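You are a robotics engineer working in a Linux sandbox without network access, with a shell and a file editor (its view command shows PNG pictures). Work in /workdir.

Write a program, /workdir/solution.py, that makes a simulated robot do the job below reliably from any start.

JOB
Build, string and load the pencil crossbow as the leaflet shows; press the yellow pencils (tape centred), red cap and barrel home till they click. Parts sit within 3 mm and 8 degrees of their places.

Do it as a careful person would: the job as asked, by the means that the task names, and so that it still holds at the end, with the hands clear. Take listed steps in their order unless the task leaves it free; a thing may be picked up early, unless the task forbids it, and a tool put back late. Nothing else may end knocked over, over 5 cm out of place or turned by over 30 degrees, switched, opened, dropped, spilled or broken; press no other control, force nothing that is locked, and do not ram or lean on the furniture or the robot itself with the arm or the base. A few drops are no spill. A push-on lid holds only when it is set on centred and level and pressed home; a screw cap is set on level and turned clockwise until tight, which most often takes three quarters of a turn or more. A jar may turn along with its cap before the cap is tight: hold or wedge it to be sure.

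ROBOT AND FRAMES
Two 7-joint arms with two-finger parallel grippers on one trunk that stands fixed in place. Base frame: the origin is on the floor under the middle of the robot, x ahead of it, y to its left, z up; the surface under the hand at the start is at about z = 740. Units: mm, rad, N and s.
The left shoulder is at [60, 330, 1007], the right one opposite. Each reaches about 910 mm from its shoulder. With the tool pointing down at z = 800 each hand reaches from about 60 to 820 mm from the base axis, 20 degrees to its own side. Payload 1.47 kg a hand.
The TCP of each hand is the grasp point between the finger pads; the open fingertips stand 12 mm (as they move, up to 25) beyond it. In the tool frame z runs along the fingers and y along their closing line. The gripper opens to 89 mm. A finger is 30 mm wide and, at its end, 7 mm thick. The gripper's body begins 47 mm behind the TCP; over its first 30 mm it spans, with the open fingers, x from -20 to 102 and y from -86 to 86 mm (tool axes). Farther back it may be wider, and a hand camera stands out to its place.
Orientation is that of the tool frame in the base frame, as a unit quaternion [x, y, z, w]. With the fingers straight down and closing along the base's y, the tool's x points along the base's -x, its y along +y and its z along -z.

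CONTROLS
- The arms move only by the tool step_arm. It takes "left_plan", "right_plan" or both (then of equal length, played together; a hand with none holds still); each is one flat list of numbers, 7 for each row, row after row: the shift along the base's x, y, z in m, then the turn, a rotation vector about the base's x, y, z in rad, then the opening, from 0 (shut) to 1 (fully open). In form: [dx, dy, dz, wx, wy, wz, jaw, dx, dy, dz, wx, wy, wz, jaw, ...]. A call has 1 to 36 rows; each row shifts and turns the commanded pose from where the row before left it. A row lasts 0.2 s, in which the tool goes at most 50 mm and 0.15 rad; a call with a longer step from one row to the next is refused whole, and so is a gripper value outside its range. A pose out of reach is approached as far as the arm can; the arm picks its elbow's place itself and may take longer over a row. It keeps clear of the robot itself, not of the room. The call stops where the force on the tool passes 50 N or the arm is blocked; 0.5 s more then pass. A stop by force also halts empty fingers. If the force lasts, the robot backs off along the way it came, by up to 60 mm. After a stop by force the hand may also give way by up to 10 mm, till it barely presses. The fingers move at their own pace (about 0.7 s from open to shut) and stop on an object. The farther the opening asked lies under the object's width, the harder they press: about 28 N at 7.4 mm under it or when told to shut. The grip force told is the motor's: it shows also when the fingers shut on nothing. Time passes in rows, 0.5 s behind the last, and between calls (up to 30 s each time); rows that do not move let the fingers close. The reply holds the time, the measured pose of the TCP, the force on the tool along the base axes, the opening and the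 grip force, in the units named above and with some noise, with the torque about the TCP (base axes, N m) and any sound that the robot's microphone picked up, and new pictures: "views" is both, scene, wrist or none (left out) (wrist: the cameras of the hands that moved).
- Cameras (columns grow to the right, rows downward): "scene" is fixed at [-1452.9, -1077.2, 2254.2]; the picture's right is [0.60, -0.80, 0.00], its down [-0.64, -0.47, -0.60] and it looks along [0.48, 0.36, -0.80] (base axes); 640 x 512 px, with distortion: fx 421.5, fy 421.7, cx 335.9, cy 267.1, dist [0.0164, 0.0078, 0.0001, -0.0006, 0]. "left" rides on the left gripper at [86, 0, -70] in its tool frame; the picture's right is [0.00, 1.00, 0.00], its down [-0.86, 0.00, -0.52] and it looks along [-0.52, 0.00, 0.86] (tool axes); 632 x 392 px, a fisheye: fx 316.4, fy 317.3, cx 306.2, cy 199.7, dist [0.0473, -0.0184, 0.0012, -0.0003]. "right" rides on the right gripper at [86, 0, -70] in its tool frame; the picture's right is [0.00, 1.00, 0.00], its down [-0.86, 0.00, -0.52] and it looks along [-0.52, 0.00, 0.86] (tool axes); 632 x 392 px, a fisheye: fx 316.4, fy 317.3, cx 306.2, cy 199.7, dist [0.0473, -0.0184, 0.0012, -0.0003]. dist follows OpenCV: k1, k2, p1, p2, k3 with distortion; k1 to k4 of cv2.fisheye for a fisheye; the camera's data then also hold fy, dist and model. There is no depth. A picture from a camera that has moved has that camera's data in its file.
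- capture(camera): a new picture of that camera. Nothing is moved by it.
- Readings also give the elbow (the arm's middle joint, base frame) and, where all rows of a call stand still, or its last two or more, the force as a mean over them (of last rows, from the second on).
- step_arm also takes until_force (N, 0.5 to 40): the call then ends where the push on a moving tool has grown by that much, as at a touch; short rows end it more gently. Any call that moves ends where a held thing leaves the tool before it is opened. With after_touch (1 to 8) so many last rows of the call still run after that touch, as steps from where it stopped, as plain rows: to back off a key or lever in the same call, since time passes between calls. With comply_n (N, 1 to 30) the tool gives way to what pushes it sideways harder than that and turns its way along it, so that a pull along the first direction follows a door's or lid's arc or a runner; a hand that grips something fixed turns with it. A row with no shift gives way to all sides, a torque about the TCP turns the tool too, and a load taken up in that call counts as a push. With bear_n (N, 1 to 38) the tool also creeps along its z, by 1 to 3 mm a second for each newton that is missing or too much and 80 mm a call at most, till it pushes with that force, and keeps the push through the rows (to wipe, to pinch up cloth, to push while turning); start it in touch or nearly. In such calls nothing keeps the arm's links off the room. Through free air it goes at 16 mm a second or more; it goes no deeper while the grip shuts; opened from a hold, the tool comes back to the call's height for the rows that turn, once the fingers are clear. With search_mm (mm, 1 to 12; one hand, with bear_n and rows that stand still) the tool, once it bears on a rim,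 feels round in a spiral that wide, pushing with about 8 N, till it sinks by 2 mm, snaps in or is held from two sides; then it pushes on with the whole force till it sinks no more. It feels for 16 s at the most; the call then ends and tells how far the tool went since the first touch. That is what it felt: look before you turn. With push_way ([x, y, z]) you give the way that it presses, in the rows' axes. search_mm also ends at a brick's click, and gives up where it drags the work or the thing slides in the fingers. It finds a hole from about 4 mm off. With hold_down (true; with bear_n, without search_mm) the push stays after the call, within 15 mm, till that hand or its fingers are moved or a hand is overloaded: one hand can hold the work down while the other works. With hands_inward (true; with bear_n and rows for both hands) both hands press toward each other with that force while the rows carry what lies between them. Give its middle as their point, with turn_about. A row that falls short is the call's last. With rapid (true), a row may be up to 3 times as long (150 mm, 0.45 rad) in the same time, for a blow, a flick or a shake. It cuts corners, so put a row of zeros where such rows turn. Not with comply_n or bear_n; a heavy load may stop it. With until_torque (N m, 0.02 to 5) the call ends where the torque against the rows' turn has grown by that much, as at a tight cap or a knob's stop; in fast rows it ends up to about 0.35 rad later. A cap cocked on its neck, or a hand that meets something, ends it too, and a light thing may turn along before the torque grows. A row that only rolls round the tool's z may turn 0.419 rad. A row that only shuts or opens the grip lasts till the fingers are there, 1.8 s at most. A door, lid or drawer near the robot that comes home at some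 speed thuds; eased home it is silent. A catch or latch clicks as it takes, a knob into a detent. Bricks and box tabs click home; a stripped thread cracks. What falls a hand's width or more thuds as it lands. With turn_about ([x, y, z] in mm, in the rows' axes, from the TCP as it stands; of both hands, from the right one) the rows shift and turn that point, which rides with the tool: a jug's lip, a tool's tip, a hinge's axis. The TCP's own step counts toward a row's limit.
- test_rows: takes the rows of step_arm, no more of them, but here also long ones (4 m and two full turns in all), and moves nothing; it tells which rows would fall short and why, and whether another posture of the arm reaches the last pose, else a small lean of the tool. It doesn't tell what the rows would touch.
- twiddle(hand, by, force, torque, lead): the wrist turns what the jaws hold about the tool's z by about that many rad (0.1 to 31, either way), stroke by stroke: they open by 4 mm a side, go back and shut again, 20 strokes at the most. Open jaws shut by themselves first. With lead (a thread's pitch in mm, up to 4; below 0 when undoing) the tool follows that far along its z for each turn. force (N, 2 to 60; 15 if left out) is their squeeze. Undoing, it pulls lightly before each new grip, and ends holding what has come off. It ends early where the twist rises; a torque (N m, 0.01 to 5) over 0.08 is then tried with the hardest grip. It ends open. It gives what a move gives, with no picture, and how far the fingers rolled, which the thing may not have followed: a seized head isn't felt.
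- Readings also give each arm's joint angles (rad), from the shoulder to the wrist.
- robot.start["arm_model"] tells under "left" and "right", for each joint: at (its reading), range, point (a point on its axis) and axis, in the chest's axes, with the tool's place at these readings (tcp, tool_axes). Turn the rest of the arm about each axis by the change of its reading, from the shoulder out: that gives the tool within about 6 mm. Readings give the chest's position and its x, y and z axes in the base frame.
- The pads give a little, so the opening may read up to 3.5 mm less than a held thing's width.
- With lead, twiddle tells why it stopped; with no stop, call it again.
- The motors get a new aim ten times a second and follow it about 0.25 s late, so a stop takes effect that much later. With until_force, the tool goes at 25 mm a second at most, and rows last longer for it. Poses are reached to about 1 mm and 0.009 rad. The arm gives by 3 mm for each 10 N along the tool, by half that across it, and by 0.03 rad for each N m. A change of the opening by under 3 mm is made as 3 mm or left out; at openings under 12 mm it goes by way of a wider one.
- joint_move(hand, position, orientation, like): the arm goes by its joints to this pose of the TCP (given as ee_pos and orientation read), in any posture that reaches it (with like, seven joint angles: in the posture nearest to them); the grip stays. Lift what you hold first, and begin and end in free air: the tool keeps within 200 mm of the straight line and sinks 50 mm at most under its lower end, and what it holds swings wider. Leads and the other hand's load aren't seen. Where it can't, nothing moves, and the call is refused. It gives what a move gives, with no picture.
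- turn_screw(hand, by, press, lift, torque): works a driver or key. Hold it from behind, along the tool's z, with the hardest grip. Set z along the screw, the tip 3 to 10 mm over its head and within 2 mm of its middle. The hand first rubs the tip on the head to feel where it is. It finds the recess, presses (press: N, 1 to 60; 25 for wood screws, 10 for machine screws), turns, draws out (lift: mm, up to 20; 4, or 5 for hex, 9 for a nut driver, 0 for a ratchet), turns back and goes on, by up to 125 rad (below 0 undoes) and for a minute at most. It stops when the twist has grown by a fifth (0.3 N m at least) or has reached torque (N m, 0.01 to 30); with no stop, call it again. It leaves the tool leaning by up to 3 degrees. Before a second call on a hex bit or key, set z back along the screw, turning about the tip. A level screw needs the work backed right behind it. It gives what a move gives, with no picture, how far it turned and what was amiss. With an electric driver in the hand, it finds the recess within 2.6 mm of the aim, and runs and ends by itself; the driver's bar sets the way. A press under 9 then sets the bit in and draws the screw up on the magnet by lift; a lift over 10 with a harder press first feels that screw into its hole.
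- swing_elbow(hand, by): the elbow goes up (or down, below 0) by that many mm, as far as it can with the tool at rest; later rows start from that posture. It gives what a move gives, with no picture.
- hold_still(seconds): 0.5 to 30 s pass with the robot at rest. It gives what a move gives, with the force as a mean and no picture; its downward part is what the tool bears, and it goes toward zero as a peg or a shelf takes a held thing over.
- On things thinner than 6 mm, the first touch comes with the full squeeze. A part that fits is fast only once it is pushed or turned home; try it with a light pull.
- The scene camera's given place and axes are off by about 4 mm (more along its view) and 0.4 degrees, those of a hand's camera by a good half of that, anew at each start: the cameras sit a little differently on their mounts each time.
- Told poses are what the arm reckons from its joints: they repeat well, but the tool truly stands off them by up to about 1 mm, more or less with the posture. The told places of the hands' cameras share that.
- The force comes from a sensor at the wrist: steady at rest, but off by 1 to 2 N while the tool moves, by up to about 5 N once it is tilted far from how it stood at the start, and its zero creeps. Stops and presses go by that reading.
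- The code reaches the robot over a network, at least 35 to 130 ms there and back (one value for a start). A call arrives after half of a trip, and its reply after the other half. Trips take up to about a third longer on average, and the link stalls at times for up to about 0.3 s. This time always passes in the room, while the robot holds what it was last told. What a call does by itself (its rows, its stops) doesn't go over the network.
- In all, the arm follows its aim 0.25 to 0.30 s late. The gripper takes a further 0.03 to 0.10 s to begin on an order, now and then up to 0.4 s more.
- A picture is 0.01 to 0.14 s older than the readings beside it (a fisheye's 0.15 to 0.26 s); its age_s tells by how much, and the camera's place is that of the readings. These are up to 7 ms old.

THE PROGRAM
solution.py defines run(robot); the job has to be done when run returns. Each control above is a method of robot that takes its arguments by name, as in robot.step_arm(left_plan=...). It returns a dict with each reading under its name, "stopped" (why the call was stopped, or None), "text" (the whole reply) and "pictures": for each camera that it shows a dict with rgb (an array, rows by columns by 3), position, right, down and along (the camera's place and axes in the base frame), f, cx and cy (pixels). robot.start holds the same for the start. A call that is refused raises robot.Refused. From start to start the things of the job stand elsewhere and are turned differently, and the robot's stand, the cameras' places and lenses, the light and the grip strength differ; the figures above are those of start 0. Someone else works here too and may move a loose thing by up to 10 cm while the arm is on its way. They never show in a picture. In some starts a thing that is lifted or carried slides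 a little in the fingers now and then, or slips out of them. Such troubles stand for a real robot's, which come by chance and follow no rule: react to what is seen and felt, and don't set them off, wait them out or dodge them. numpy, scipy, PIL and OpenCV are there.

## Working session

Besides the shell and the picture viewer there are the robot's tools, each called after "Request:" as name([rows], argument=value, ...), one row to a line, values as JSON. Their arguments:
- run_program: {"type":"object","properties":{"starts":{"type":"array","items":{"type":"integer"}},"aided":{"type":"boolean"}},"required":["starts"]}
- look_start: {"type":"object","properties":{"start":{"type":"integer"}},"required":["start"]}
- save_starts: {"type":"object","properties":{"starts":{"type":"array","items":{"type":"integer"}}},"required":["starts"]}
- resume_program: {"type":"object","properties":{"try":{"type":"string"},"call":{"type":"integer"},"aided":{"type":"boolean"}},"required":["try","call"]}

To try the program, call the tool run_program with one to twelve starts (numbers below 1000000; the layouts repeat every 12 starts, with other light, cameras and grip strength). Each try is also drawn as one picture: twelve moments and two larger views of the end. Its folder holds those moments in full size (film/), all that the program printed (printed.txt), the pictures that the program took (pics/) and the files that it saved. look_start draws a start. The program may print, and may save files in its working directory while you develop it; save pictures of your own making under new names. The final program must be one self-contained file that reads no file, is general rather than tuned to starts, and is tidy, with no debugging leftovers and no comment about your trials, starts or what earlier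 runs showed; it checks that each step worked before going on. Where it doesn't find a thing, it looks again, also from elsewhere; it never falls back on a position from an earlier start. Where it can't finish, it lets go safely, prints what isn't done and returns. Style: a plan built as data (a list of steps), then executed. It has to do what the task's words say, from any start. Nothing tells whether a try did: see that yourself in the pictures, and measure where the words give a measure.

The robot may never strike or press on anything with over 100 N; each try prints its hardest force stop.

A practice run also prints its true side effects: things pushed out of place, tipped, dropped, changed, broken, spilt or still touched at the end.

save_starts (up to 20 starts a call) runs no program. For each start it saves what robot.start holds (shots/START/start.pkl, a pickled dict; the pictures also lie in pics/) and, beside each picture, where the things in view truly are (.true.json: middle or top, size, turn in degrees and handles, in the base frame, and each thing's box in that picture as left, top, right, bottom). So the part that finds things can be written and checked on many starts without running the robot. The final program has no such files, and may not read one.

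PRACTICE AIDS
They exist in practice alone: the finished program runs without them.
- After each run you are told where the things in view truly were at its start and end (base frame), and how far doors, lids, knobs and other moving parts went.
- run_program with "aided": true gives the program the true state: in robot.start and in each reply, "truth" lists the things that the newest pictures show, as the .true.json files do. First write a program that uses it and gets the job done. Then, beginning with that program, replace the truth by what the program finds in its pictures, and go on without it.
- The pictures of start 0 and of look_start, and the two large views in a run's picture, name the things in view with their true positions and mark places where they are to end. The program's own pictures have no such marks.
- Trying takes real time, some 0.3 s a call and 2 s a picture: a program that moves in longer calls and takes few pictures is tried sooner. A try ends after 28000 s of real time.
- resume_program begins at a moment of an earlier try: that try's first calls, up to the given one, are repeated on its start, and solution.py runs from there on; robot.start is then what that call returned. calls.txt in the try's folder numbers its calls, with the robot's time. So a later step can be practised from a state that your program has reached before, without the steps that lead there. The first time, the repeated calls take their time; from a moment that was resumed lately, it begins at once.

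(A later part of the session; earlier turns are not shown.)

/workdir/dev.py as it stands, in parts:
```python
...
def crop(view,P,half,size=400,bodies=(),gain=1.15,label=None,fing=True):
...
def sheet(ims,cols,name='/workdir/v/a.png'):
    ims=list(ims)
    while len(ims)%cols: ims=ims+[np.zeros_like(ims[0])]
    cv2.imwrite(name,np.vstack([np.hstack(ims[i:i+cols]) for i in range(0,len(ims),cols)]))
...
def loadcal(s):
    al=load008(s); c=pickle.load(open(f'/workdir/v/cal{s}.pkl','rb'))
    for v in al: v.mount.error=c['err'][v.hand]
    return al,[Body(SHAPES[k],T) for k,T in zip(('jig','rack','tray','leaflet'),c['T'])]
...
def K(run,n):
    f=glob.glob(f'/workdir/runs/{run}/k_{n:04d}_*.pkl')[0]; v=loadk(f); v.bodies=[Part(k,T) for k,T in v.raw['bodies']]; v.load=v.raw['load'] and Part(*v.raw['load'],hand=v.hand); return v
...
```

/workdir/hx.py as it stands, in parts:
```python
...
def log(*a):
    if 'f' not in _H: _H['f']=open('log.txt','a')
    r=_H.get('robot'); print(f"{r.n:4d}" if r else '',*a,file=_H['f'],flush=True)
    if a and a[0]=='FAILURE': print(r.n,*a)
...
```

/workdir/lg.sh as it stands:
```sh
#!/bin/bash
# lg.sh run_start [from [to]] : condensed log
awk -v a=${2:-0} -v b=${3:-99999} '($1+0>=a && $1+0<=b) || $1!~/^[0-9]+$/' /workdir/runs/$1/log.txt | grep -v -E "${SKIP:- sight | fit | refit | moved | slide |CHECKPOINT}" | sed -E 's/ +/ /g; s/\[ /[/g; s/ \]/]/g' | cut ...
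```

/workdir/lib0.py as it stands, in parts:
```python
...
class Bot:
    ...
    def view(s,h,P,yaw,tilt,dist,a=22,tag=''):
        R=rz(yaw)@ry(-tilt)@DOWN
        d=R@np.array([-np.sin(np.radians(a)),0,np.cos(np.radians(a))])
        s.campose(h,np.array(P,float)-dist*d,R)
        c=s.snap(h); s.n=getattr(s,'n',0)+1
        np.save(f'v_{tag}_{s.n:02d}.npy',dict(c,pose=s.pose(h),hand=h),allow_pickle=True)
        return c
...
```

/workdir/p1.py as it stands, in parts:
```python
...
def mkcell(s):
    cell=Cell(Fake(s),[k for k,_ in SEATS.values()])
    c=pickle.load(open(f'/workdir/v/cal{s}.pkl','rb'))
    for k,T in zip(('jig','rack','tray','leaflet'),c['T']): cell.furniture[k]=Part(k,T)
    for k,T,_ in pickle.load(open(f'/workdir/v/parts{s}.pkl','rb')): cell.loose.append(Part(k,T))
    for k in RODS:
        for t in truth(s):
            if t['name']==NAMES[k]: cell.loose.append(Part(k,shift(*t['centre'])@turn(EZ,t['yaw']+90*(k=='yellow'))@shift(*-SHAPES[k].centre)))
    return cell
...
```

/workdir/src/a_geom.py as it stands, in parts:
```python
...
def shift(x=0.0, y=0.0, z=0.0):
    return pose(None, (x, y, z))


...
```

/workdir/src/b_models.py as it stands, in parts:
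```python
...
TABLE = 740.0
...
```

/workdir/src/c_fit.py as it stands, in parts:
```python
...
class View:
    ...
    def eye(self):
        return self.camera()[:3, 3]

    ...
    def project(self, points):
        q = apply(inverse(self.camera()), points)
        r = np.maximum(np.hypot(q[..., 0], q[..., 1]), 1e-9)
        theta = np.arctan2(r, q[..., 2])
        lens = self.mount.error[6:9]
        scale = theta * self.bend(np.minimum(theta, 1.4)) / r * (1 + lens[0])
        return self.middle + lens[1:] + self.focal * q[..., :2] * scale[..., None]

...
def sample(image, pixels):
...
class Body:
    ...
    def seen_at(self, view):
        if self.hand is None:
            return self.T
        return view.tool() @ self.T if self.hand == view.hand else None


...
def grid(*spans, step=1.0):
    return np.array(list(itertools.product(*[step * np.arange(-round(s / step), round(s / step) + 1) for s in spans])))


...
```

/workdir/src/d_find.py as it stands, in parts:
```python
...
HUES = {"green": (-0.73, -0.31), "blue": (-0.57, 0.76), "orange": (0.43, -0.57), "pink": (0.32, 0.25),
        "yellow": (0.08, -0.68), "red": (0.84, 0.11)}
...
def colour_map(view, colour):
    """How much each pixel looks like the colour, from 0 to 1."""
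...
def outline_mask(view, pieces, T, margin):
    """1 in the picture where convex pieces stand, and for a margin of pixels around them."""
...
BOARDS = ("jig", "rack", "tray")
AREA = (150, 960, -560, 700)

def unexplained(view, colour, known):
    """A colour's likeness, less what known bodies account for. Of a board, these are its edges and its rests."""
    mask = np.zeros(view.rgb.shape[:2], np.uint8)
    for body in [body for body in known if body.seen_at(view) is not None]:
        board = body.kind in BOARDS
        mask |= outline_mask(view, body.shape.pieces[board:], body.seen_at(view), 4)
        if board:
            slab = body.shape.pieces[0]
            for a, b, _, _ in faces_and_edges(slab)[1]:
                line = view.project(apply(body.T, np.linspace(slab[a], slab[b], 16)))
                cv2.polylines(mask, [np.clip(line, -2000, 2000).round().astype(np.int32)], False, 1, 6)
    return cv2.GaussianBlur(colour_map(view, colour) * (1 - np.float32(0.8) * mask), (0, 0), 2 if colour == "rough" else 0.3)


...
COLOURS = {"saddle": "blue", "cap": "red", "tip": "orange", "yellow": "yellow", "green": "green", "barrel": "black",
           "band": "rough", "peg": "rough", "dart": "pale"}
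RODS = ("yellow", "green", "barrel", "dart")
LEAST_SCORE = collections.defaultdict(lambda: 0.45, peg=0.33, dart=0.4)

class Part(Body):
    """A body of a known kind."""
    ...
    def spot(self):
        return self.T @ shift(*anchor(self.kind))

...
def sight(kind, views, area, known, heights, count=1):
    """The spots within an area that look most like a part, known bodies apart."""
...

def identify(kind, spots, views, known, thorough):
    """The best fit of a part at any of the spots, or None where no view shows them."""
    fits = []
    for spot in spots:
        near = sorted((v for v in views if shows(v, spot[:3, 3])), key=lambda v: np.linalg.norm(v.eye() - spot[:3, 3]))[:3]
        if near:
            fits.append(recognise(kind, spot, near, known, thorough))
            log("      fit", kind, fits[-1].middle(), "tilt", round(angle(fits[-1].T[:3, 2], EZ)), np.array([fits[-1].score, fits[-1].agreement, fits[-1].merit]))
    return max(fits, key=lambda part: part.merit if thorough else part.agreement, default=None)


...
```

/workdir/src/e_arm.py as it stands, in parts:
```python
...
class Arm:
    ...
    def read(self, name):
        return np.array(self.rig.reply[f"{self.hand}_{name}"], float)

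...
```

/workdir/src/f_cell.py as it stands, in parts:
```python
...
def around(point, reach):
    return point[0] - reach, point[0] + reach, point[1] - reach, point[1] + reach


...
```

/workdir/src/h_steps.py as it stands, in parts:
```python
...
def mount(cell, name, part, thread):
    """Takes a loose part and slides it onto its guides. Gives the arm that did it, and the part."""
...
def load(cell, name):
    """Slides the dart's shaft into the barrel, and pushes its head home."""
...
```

View /workdir/v/a.png

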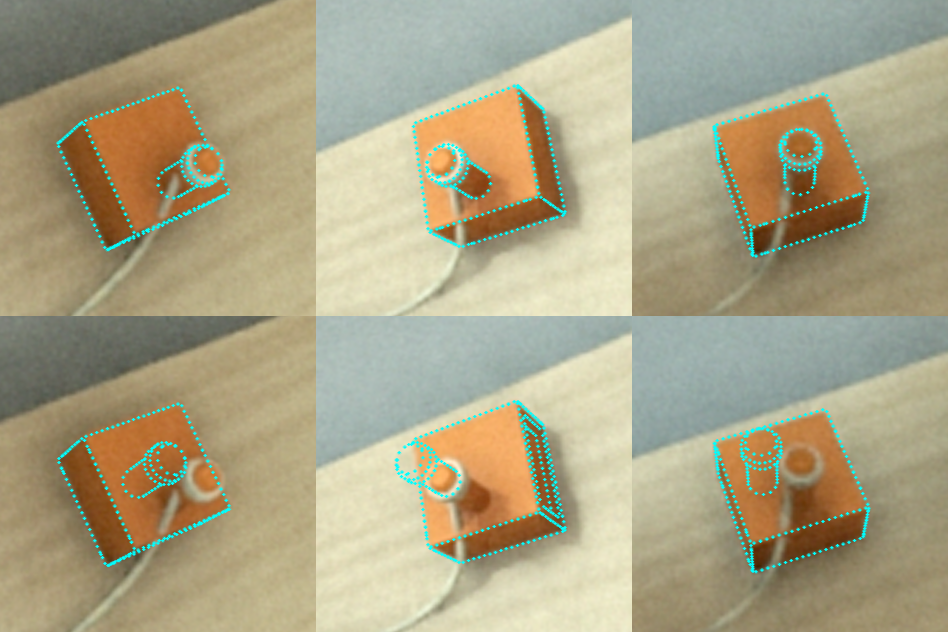

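```bash
cd /workdir; SKIP=" sight | fit " ./lg.sh 020_start6 652 688 | cut -c1-110; SKIP=" sight | fit " ./lg.sh 020_start6 715 760 | cut -c1-110;  cat > q.py <<'EOF'
from dev import *
import glob
ns=[int(f.split('k_')[-1][:4]) for f in sorted(glob.glob('runs/020_start6/k_00*survey*'))]
ims=[]
for n in ns[:4]:
    v=K('020_start6',n); v.mount.wood=K('020_start6',136).mount.wood
    a=crop(v,[555,294,765],70,300); m=colour_map(v,'black'); v.rgb=np.dstack([m*255]*3).astype(np.uint8); ims+=[a,crop(v,[555,294,765],70,300)]
sheet(ims,4)
EOF
python q.py
```

```text
 652 slide [-44.15 0.54 0.27 -0.33 -0.12 0.16] F [0. 0. 0.]
 653 slide [-42.75 0.36 0.47 -0.33 -0.12 0.16] F [0.4 0.11 0.]
 654 slide [-41.64 -0.02 -0.43 -0.33 -0.12 0.16] F [0.1 0.3 -0.2]
 655 slide [-40.85 0.29 -0.13 -0.33 -0.12 0.16] F [0.3 0. -0.2]
 656 slide [-39.85 0.4 0.17 -0.33 -0.12 0.16] F [-0.11 0.6 -0.3]
 657 slide [-38.45 0.22 -0.63 -0.33 -0.12 0.16] F [0.1 0. -0.2]
 658 slide [-38.15 0.23 -0.43 -0.33 -0.12 0.16] F [-0.2 -0.2 -0.5]
 659 slide [-37.05 0.3 0.07 -0.45 -0.12 0.16] F [-1.27 -2.12 -0.1]
 660 slide [-35.95 0.26 -0.33 -0.33 -0.12 0.16] F [-0.69 -0.71 -0.4]
 661 slide [-33.65 0.4 -0.23 -0.33 -0.12 0.16] F [0.1 -0.3 -1.]
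 662 slide [-32.04 0.12 -0.43 -0.33 -0.12 0.16] F [-0.5 0.19 0.3]
 663 slide [-29.95 0.25 -0.13 -0.33 -0.12 0.16] F [-1.59 -0.72 -0.3]
 664 slide [-27.5 1.08 -0.04 -0.33 -0.01 0.05] F [-2.99 -0.54 -0.7]
 665 slide [-25.35 1.31 -0.05 -0.33 0.11 0.05] F [-3.71 0.34 -0.3]
 666 slide [-22.9 2.48 -0.16 -0.22 0.22 -0.06] F [-5.32 1.12 -0.]
 667 slide [-18.04 3.85 -0.44 0.01 -0. 0.05] F [-2.45 3.36 0.7]
 668 slide [-13.6 3.81 -0.53 0.01 -0.12 0.05] F [-2.05 3.57 0.]
 669 slide [-8.6 3.8 -0.53 0.01 -0.12 0.17] F [-2.15 3.27 0.4]
 670 slide [-4.79 3.41 -0.33 -0.1 -0.12 0.17] F [-1.94 2.87 0.]
 671 slide [-1.49 3.36 -0.33 -0.1 -0.12 0.17] F [-1.74 2.77 0.2]
 672 slide [-0.09 3.28 -0.23 -0.1 -0.12 0.17] F [-1.44 2.68 0.3]
 688 refit jig 0.73 599
 688 moved jig [2.63 -3.14 0. -0. 0. -1.58]
 688 verify left band [-4.08 -0.1 -0.01 -0.1 0.14 1.36] [0.46, 0.8] ERR [0.43 -0.37 0.59] true yaw 89.0 tilt 0
 688 FAILURE the left band is not in its place thread_on>verify
 688 STEP thread_on left band 2 846.0
 716 held [0.09 -0.92 -0.19 -0.16 0.06 0.19] [-5.2 -0.5 14.3]
 717 slide [-2.69 -0.56 0.1 0. -0.01 -0.07] F [0. 0. 0.]
 718 slide [-1.41 -0.2 0.4 0. -0.01 -0.07] F [-0.31 0.29 0.1]
 719 slide [-0.08 -0.74 0.4 0. -0.01 -0.07] F [-0.63 0.77 0.]
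 735 refit jig 0.82 623
 735 moved jig [-0.04 0.31 -0. -0. -0. 0.04]
 735 verify left band [-1.04 0.06 -0.03 0.12 0.29 -0.12] [0.79, 0.8] ERR [0.68 -0.24 0.57] true yaw 87.0 tilt 
 735 CHECKPOINT 11 cpu 89
 735 STEP thread_on peg 0 906.8
 750 refit tray 0.7 409
 750 moved tray [-0.42 -1.23 0. -0. -0. -0.]
 750 studied peg [516.88 -216.18 763.73] tilt 0.0 yaw 68.8 0.65 ERR [-0.12 -0.18 0.73] true yaw 68.0 tilt 0
 750 choose peg final 650 28 4 left cost 1.99 w 21.7 open 32.7 drop 0.0 tip [0. 0. -5.5] lean 0>0 yaw 69>-92 s
 756 last look [-1. -0.63 -0. -0.02 0.06 -0.16] 0.62 0.65
```

View /workdir/v/a.png

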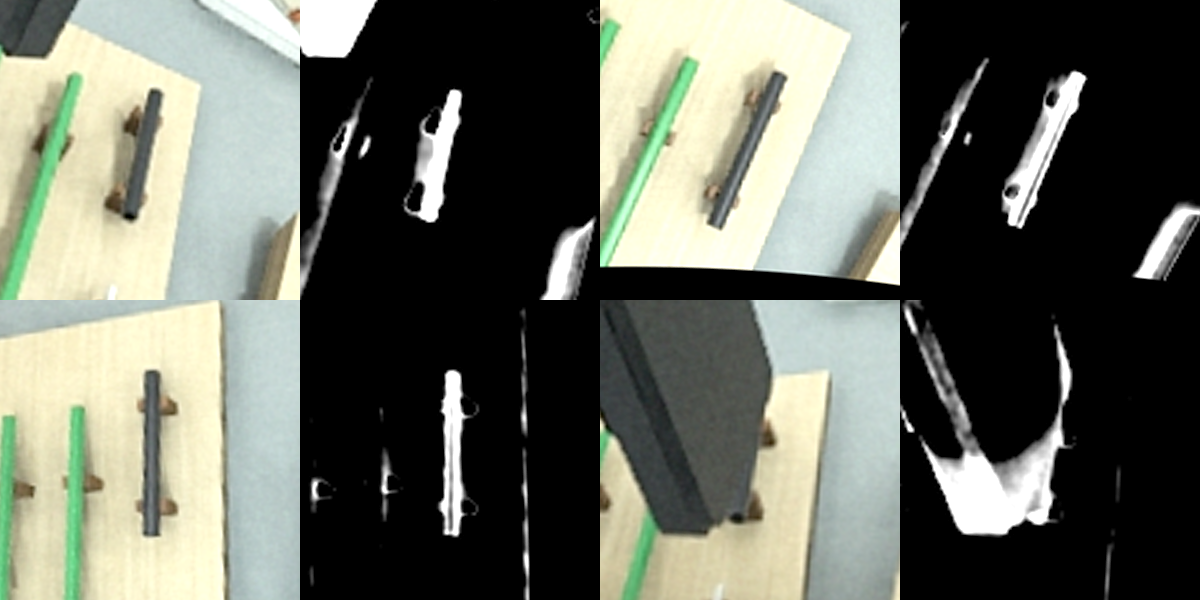

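```bash
cd /workdir; cat > sl.py <<'EOF'
import sys,re,numpy as np
for r in sys.argv[1:]:
    cur=[];name=''
    for l in open(f'/workdir/runs/{r}/log.txt'):
        if 'STEP' in l: name=' '.join(l.split()[3:5])
        if ' hold ' in l: hold=re.findall(r'\[([^\]]*)\]',l)[0].split()[:2]
        if ' slide ' in l:
            a,b=[np.array(x.split(),float) for x in re.findall(r'\[([^\]]*)\]',l)]; cur.append(np.r_[a,b])
        elif cur and ('moved jig' in l or 'jammed' in l):
            c=np.array(cur); cur=[]
            if 'jammed' in l: print(r,name,'jam',c[-1].round(1)); continue
            print(r,name,hold,' '.join(f"{x[0]:.0f}:{-x[6]:.1f}/{x[7]:.1f}/{x[8]:.1f}" for x in c[4::2]),'| y',c[0,1],c[-1,1],'jig',re.findall(r'\[([^\]]*)\]',l)[0].split()[0:6:1][:2],l.split()[-1])
EOF
python sl.py 020_start0 020_start3 020_start6 | grep -v jam | tr -d "'"
```

```text
020_start0 right band [-150., 68.] -40:0.4/0.2/0.1 -38:2.8/0.3/-0.3 -35:-0.4/1.4/-1.2 -32:0.1/-0.4/-0.5 -26:0.7/-0.6/-0.2 -19:0.8/-0.8/-0.3 -11:0.9/0.3/-0.7 -3:0.2/-0.0/0.0 -0:0.4/-0.0/-0.2 -0:0.8/-0.8/-0.2 | y 0.05 0.38 jig [0.07, -0.51] 0.01]
020_start0 left band [-150., 68.] -39:-0.3/-0.1/-0.1 -39:0.9/0.4/-0.5 -36:-1.5/-2.2/-0.1 -33:0.3/-0.0/-0.0 -28:0.8/1.4/0.3 -21:0.2/-0.1/-0.2 -13:0.4/-0.2/-0.5 -5:1.0/0.0/-0.1 -1:0.4/-0.4/-0.5 | y 0.32 -0.25 jig [0.05, -0.03] 0.03]
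020_start0 peg 0 [58., -68.] -21:0.4/-0.0/-0.0 -19:0.3/-0.1/-0.2 -17:0.3/-0.0/-0.1 -13:0.1/0.1/-0.1 -7:0.2/0.3/-0.2 -2:0.2/0.1/-0.1 -1:2.9/0.3/-0.0 -1:8.0/0.2/0.2 | y 0.67 0.41 jig [-1.5, 0.01] 0.03]
020_start0 right tip [-150., 68.] -20:2.6/0.4/-0.9 -17:-0.8/-0.1/-1.3 -15:-0.3/0.6/-0.7 -11:0.1/0.2/-0.5 -6:0.6/0.9/-0.5 -1:0.3/0.1/-0.6 -1:2.6/0.1/0.1 -1:4.5/0.1/0.4 | y 0.03 0.36 jig [0.06, -0.46] 0.01]
020_start0 left tip [-150., -68.] -18:0.5/-0.0/-0.5 -17:-0.0/-0.1/-0.3 -14:-0.0/0.0/-0.2 -10:0.3/-0.0/-0.1 -4:0.3/-0.1/-0.2 -1:0.7/-0.0/-0.0 2:0.1/-0.1/0.1 | y 0.58 0.02 jig [-0.05, 0.05] 0.06]
020_start0 left tip [-150., -68.] -19:0.9/0.3/0.5 -17:0.9/-0.0/0.4 -16:1.5/0.5/0.5 -15:5.4/-1.2/-0.2 -13:8.4/0.0/-0.6 -11:9.1/1.7/0.5 | y 0.46 3.51 jig [1.76, -3.88] -1.29]
020_start0 left tip [-150., -68.] -18:0.1/-0.0/-0.1 -17:0.5/-0.0/-0.1 -15:1.3/0.3/-0.0 -15:5.4/-0.1/0.2 -10:3.2/1.2/0.6 -8:7.2/1.0/1.0 -4:8.9/3.3/0.5 | y 0.1 6.1 jig [6.32, -13.69] -5.16]Traceback (most recent call last):
  File "/workdir/sl.py", line 6, in <module>
    if ' hold ' in l: hold=re.findall(r'\[([^\]]*)\]',l)[0].split()[:2]
                           ~~~~~~~~~~~~~~~~~~~~~~~~~~~~~^^^
IndexError: list index out of range
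```

```bash
cd /workdir; sed -i "s/if ' hold ' in l:/if '    hold ' in l:/" sl.py; python sl.py 020_start3 020_start6 | tr -d "'"; ./lg.sh 020_start3 590 664 | cut -c1-150; sed -n '/^def mount/,$p' x0.py | head -30
```

```text
020_start3 right band [-150., 68.] -40:-0.1/-0.2/0.1 -39:2.2/0.1/-0.4 -36:1.6/-1.3/-0.2 -33:2.5/-0.5/-0.5 -27:2.9/-0.7/-0.3 -21:3.7/-0.7/-0.2 -13:3.1/-0.8/-0.1 -5:3.0/-0.5/-0.4 -0:3.2/-0.2/-0.2 | y -0.15 -1.13 jig [0.8, 1.47] 0.46]
020_start3 left band [-150., -68.] -40:-0.1/0.1/0.1 -38:0.2/0.4/-0.2 -34:-0.3/0.5/0.1 -30:-0.2/0.6/-0.1 -24:-0.3/-0.4/-0.0 -16:0.5/-0.6/-0.2 -8:0.5/0.3/-0.2 -2:0.6/1.1/0.1 0:0.5/0.5/-0.1 | y 0.01 0.45 jig [0.63, 0.29] -0.03]
020_start3 peg 0 [58., -68.] -22:0.2/0.1/-0.1 -20:0.1/-0.2/-0.0 -18:0.2/-0.3/-0.3 -14:0.1/-0.3/-0.3 -8:0.2/0.1/-0.1 -1:0.1/0.0/-0.2 0:1.8/0.1/-0.2 0:4.2/0.1/-0.0 | y -0.23 0.36 jig [0.15, -0.09] -0.03]
020_start6 right band [-150., 68.] -39:0.6/-0.0/-0.2 -37:0.7/-1.9/-0.5 -35:-0.6/0.7/-1.1 -31:0.9/-1.8/-0.6 -26:0.8/0.6/-0.8 -18:2.3/-0.1/-0.4 -11:2.1/0.1/0.0 -3:2.9/-0.6/1.0 0:2.0/0.9/0.2 | y -0.06 -0.22 jig [0.21, 0.26] 0.02]
020_start6 left band [-150., -68.] -40:0.1/0.6/-0.3 -38:0.2/-0.2/-0.5 -36:0.7/-0.7/-0.4 -32:0.5/0.2/0.3 -28:3.0/-0.5/-0.7 -23:5.3/1.1/-0.0 -14:2.0/3.6/0.0 -5:1.9/2.9/0.0 -0:1.4/2.7/0.3 | y 0.54 3.28 jig [2.63, -3.14] -1.58]
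020_start6 left band [-150., -68.]  | y -0.56 -0.74 jig [-0.04, 0.31] 0.04]
020_start6 peg 0 [58., -68.] -22:-0.4/0.2/-0.2 -20:-0.1/0.1/-0.0 -17:-0.1/-0.1/0.1 -13:-0.2/-0.2/0.0 -8:-0.3/-0.5/-0.3 -1:-0.3/0.1/0.5 -1:2.3/-0.7/1.1 -1:5.1/-0.3/0.4 | y 0.03 0.38 jig [-1.38, -0.24] 0.07]
 594 studied peg [349.55 -219.01 762.33] tilt 0.0 yaw -48.0 0.68 ERR [-0.45 -0.01 -0.67] true yaw -49.0 tilt 0
 594 choose peg final 771 18 1 left cost 1.24 w 21.7 open 32.7 drop 0.0 tip [0. 0. -4.] lean 0>0 yaw 132>105 seatcost 0.0
 603 last look [-0.57 0.08 -0. -0.07 0.05 -0.22] 0.59 0.68
 606 picked [0.02 0.03 0.04 0.06 -0.15 0.01] opening 21.7 width 21.7 force [-0.3 -0.5 0.]
 610 hold 1.5 [58. -68. 29.66] [491.39 6.03 793.41 0.26 -0.02 0. 90.]
 617 held [-0.27 -0.46 0.43 0.25 -0.15 -0.2] [-4.7 -3.8 14.]
 618 in hand [-0.18 0.18 0.07 -0.02 0.03 -0.02] 0.61 slid [1.32 0.14 2.05 -0.02 0.53 -0.04] 0.65 view [0. -0. 0.52] ERR [-0.29 0.13 -0.85] true yaw -7
 618 guides 0.33 [0. -0.02] [0.72, 0.81]
 623 touch [0.31 -0.9 -0.71 -0.16 0.2 0.09] True
 664 verify peg [0.19 0.14 -0.21 -0.05 1.24 0.08] [0.69, 0.69] ERR [0.24 0.36 0.12] true yaw -75.0 tilt 0
 664 STEP lay barrel 0 792.9
def mount(R,S,kind,name,H,goal,d,lift,limit=3.5,back=24):
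    """d: distance at first touch; lift: centre height over goal when resting on the pencils"""
    robot=R.rig.robot
    top=raised(goal@shift(back),lift)
    R.move(raised(top@inverse(H),5),mm=12,rest=1)
    v=keep(R.look(),'hand'+kind,H=H,S=dict(S)); b=Body(SHAPES[kind],H,[2,1,.5,.03,.05,.05],hand=R.hand); fit([b,Body(SHAPES['jig'],S['jig'])],[v],screens=bodies(S,'jig',name)); log('inhand',rel(H,b.T),b.score,v.error[:3]); H=b.T
    R.settle(raised(top@inverse(H),2.5)); guarded(R,raised(top@inverse(H),-4),1.5,mm=.5,ref=top@inverse(H))
    p=rel(top,R.tool()@H); log('touch',p); H=H@shift(z=-p[2])
    R.move(raised(R.tool(),3)); pre=goal@shift(d+3)
    R.move(raised(pre@inverse(H),lift+3),mm=8,rest=3); log('F',R.force()); R.move(pre@inverse(H),mm=8); R.settle(pre@inverse(H),.15); keep(R.look(),'pre',H=H,S=dict(S)); log('F',feel(R))
    slide(R,H,goal@shift(-2),d+5,limit=limit)
    keep(R.look(),'low'); R.set_jaw(32); R.move(raised(R.tool(),40))
```

```bash
cd /workdir; cp -r src bak/src_b; cat > ed.py <<'EOF'
def sub(f,a,b,n=1):
    import glob
    f=glob.glob(f'/workdir/src/{f}*.py')[0]; s=open(f).read()
    assert s.count(a)>=1,(f,a)
    assert n==0 or s.count(a)==n,(f,a,s.count(a))
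    open(f,'w').write(s.replace(a,b))
def block(f,start,end,new):
    import glob
    f=glob.glob(f'/workdir/src/{f}*.py')[0]; s=open(f).read()
    i=s.index(start); j=s.index(end,i+1) if end else len(s)
    open(f,'w').write(s[:i]+new+s[j:])
EOF
python - <<'EOF'
from ed import *
# sighting
sub('d','AREA = (150, 960','AREA = (185, 960')
sub('d','peg=0.33, dart=0.4)','peg=0.33, dart=0.4, barrel=0.58)')
sub('d','''        mask |= outline_mask(view, body.shape.pieces[board:], body.seen_at(view), 4)
''','''        if colour != "black" or body.kind != "rack":
            mask |= outline_mask(view, body.shape.pieces[board:], body.seen_at(view), 4)
''')
sub('d','''def identify(kind,''','''def focused(spot, colour, views):
    """A spot moved along the line of sight to where the views agree best on a colour around it."""
    ray = np.mean([view.eye() for view in views], axis=0) - spot[:3, 3]
    moves = np.outer(np.arange(max(TABLE + 4 - spot[2, 3], -36), 37, 2), ray / ray[2])
    points = spot[:3, 3] + moves[:, None] + grid(24, 24, 0, step=3)
    like = np.array([sample(colour_map(view, colour), view.project(points)) for view in views])
    return shift(*moves[(like.var(0).sum(1) / (like.mean(0).sum(1) + 1e-3)).argmin()]) @ spot


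def identify(kind,''')
EOF
cat > q.py <<'EOF'
from dev import *
for s in range(int(sys.argv[1]),12,2):
    al,F=loadcal(s); F=[Part(k,b.T) for k,b in zip(('jig','rack','tray','leaflet'),F)]; out=[]
    for k,T,files in pickle.load(open(f'v/parts{s}.pkl','rb')):
        if COLOURS[k] not in HUES: continue
        vs=[v for v in al if v.file in files]; P=Part(k,T).spot()[:3,3]
        sp=sight(k,vs,around(P,18),F,range(5,76,7))
        out.append(f"{k} {(sp[0][:3,3]-P).round()} {(focused(sp[0],COLOURS[k],vs)[:3,3]-P).round()}")
    print(s,' | '.join(out).replace('.',''))
EOF
export OMP_NUM_THREADS=1; python q.py 0 > v/o0 & python q.py 1 > v/o1; wait; cat v/o0 v/o1 | tr -s ' '
```

```text
0 saddle [0 0 0] [ 0 0 -1] | cap [ 3 -6 -2] [ 4 -7 -4] | tip [-6 0 -1] [-9 -1 5] | tip [-3 3 4] [-3 3 5]
2 saddle [-6 -3 -1] [-6 -3 -0] | cap [-6 3 -4] [-7 3 -1] | tip [-6 0 -3] [-7 -0 -1] | tip [ 0 3 -1] [ 0 3 -1]
4 saddle [-3 3 6] [-2 3 3] | cap [ 0 -6 11] [ 10 -14 -4] | tip [ 0 0 -1] [ 2 -1 -5] | tip [ 6 -3 -6] [-1 -3 7]
6 saddle [ 3 0 -6] [ 0 -2 1] | cap [ 3 0 -3] [ 2 -0 -2] | tip [ 6 3 -13] [ 1 -1 -0] | tip [ -3 3 -12] [-7 1 -1]
8 saddle [ 0 -3 -7] [-4 -2 2] | cap [3 0 9] [ 9 -3 -1] | tip [ 6 -3 -4] [ 5 -3 -1] | tip [-3 6 -4] [-4 6 -2]
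10 saddle [-3 3 -1] [-3 3 -1] | cap [3 3 5] [ 6 4 -0] | tip [ 0 -3 -12] [-4 -5 -3] | tip [-3 0 -5] [-5 -1 1]
1 saddle [ 0 0 -9] [-3 -1 -2] | cap [3 3 4] [ 5 3 -0] | tip [ 0 3 -4] [-1 3 -2] | tip [3 0 4] [ 2 -1 7]
3 saddle [ 3 0 -1] [ 3 0 -2] | cap [-3 3 9] [ 1 6 -1] | tip [ 3 -6 4] [ 4 -6 1] | tip [-6 -3 5] [-3 -2 -1]
5 saddle [-6 3 -0] [-5 3 -1] | cap [-3 -6 -5] [-5 -6 1] | tip [ 3 0 -0] [ 1 -0 4] | tip [-6 0 4] [-7 -1 7]
7 saddle [ 3 3 -2] [ 3 3 -2] | cap [0 3 4] [ 2 3 -0] | tip [ 9 3 -6] [3 4 3] | tip [6 0 6] [ 6 -0 5]
9 saddle [0 3 1] [ 0 3 -0] | cap [0 3 0] [0 3 0] | tip [6 0 8] [8 0 5] | tip [ 0 0 -4] [-3 -0 2]
11 saddle [0 3 0] [ 0 3 -1] | cap [ 3 3 -3] [ 2 3 -2] | tip [-3 0 -4] [-5 -1 2] | tip [ 6 3 -12] [ 1 -0 1]
```

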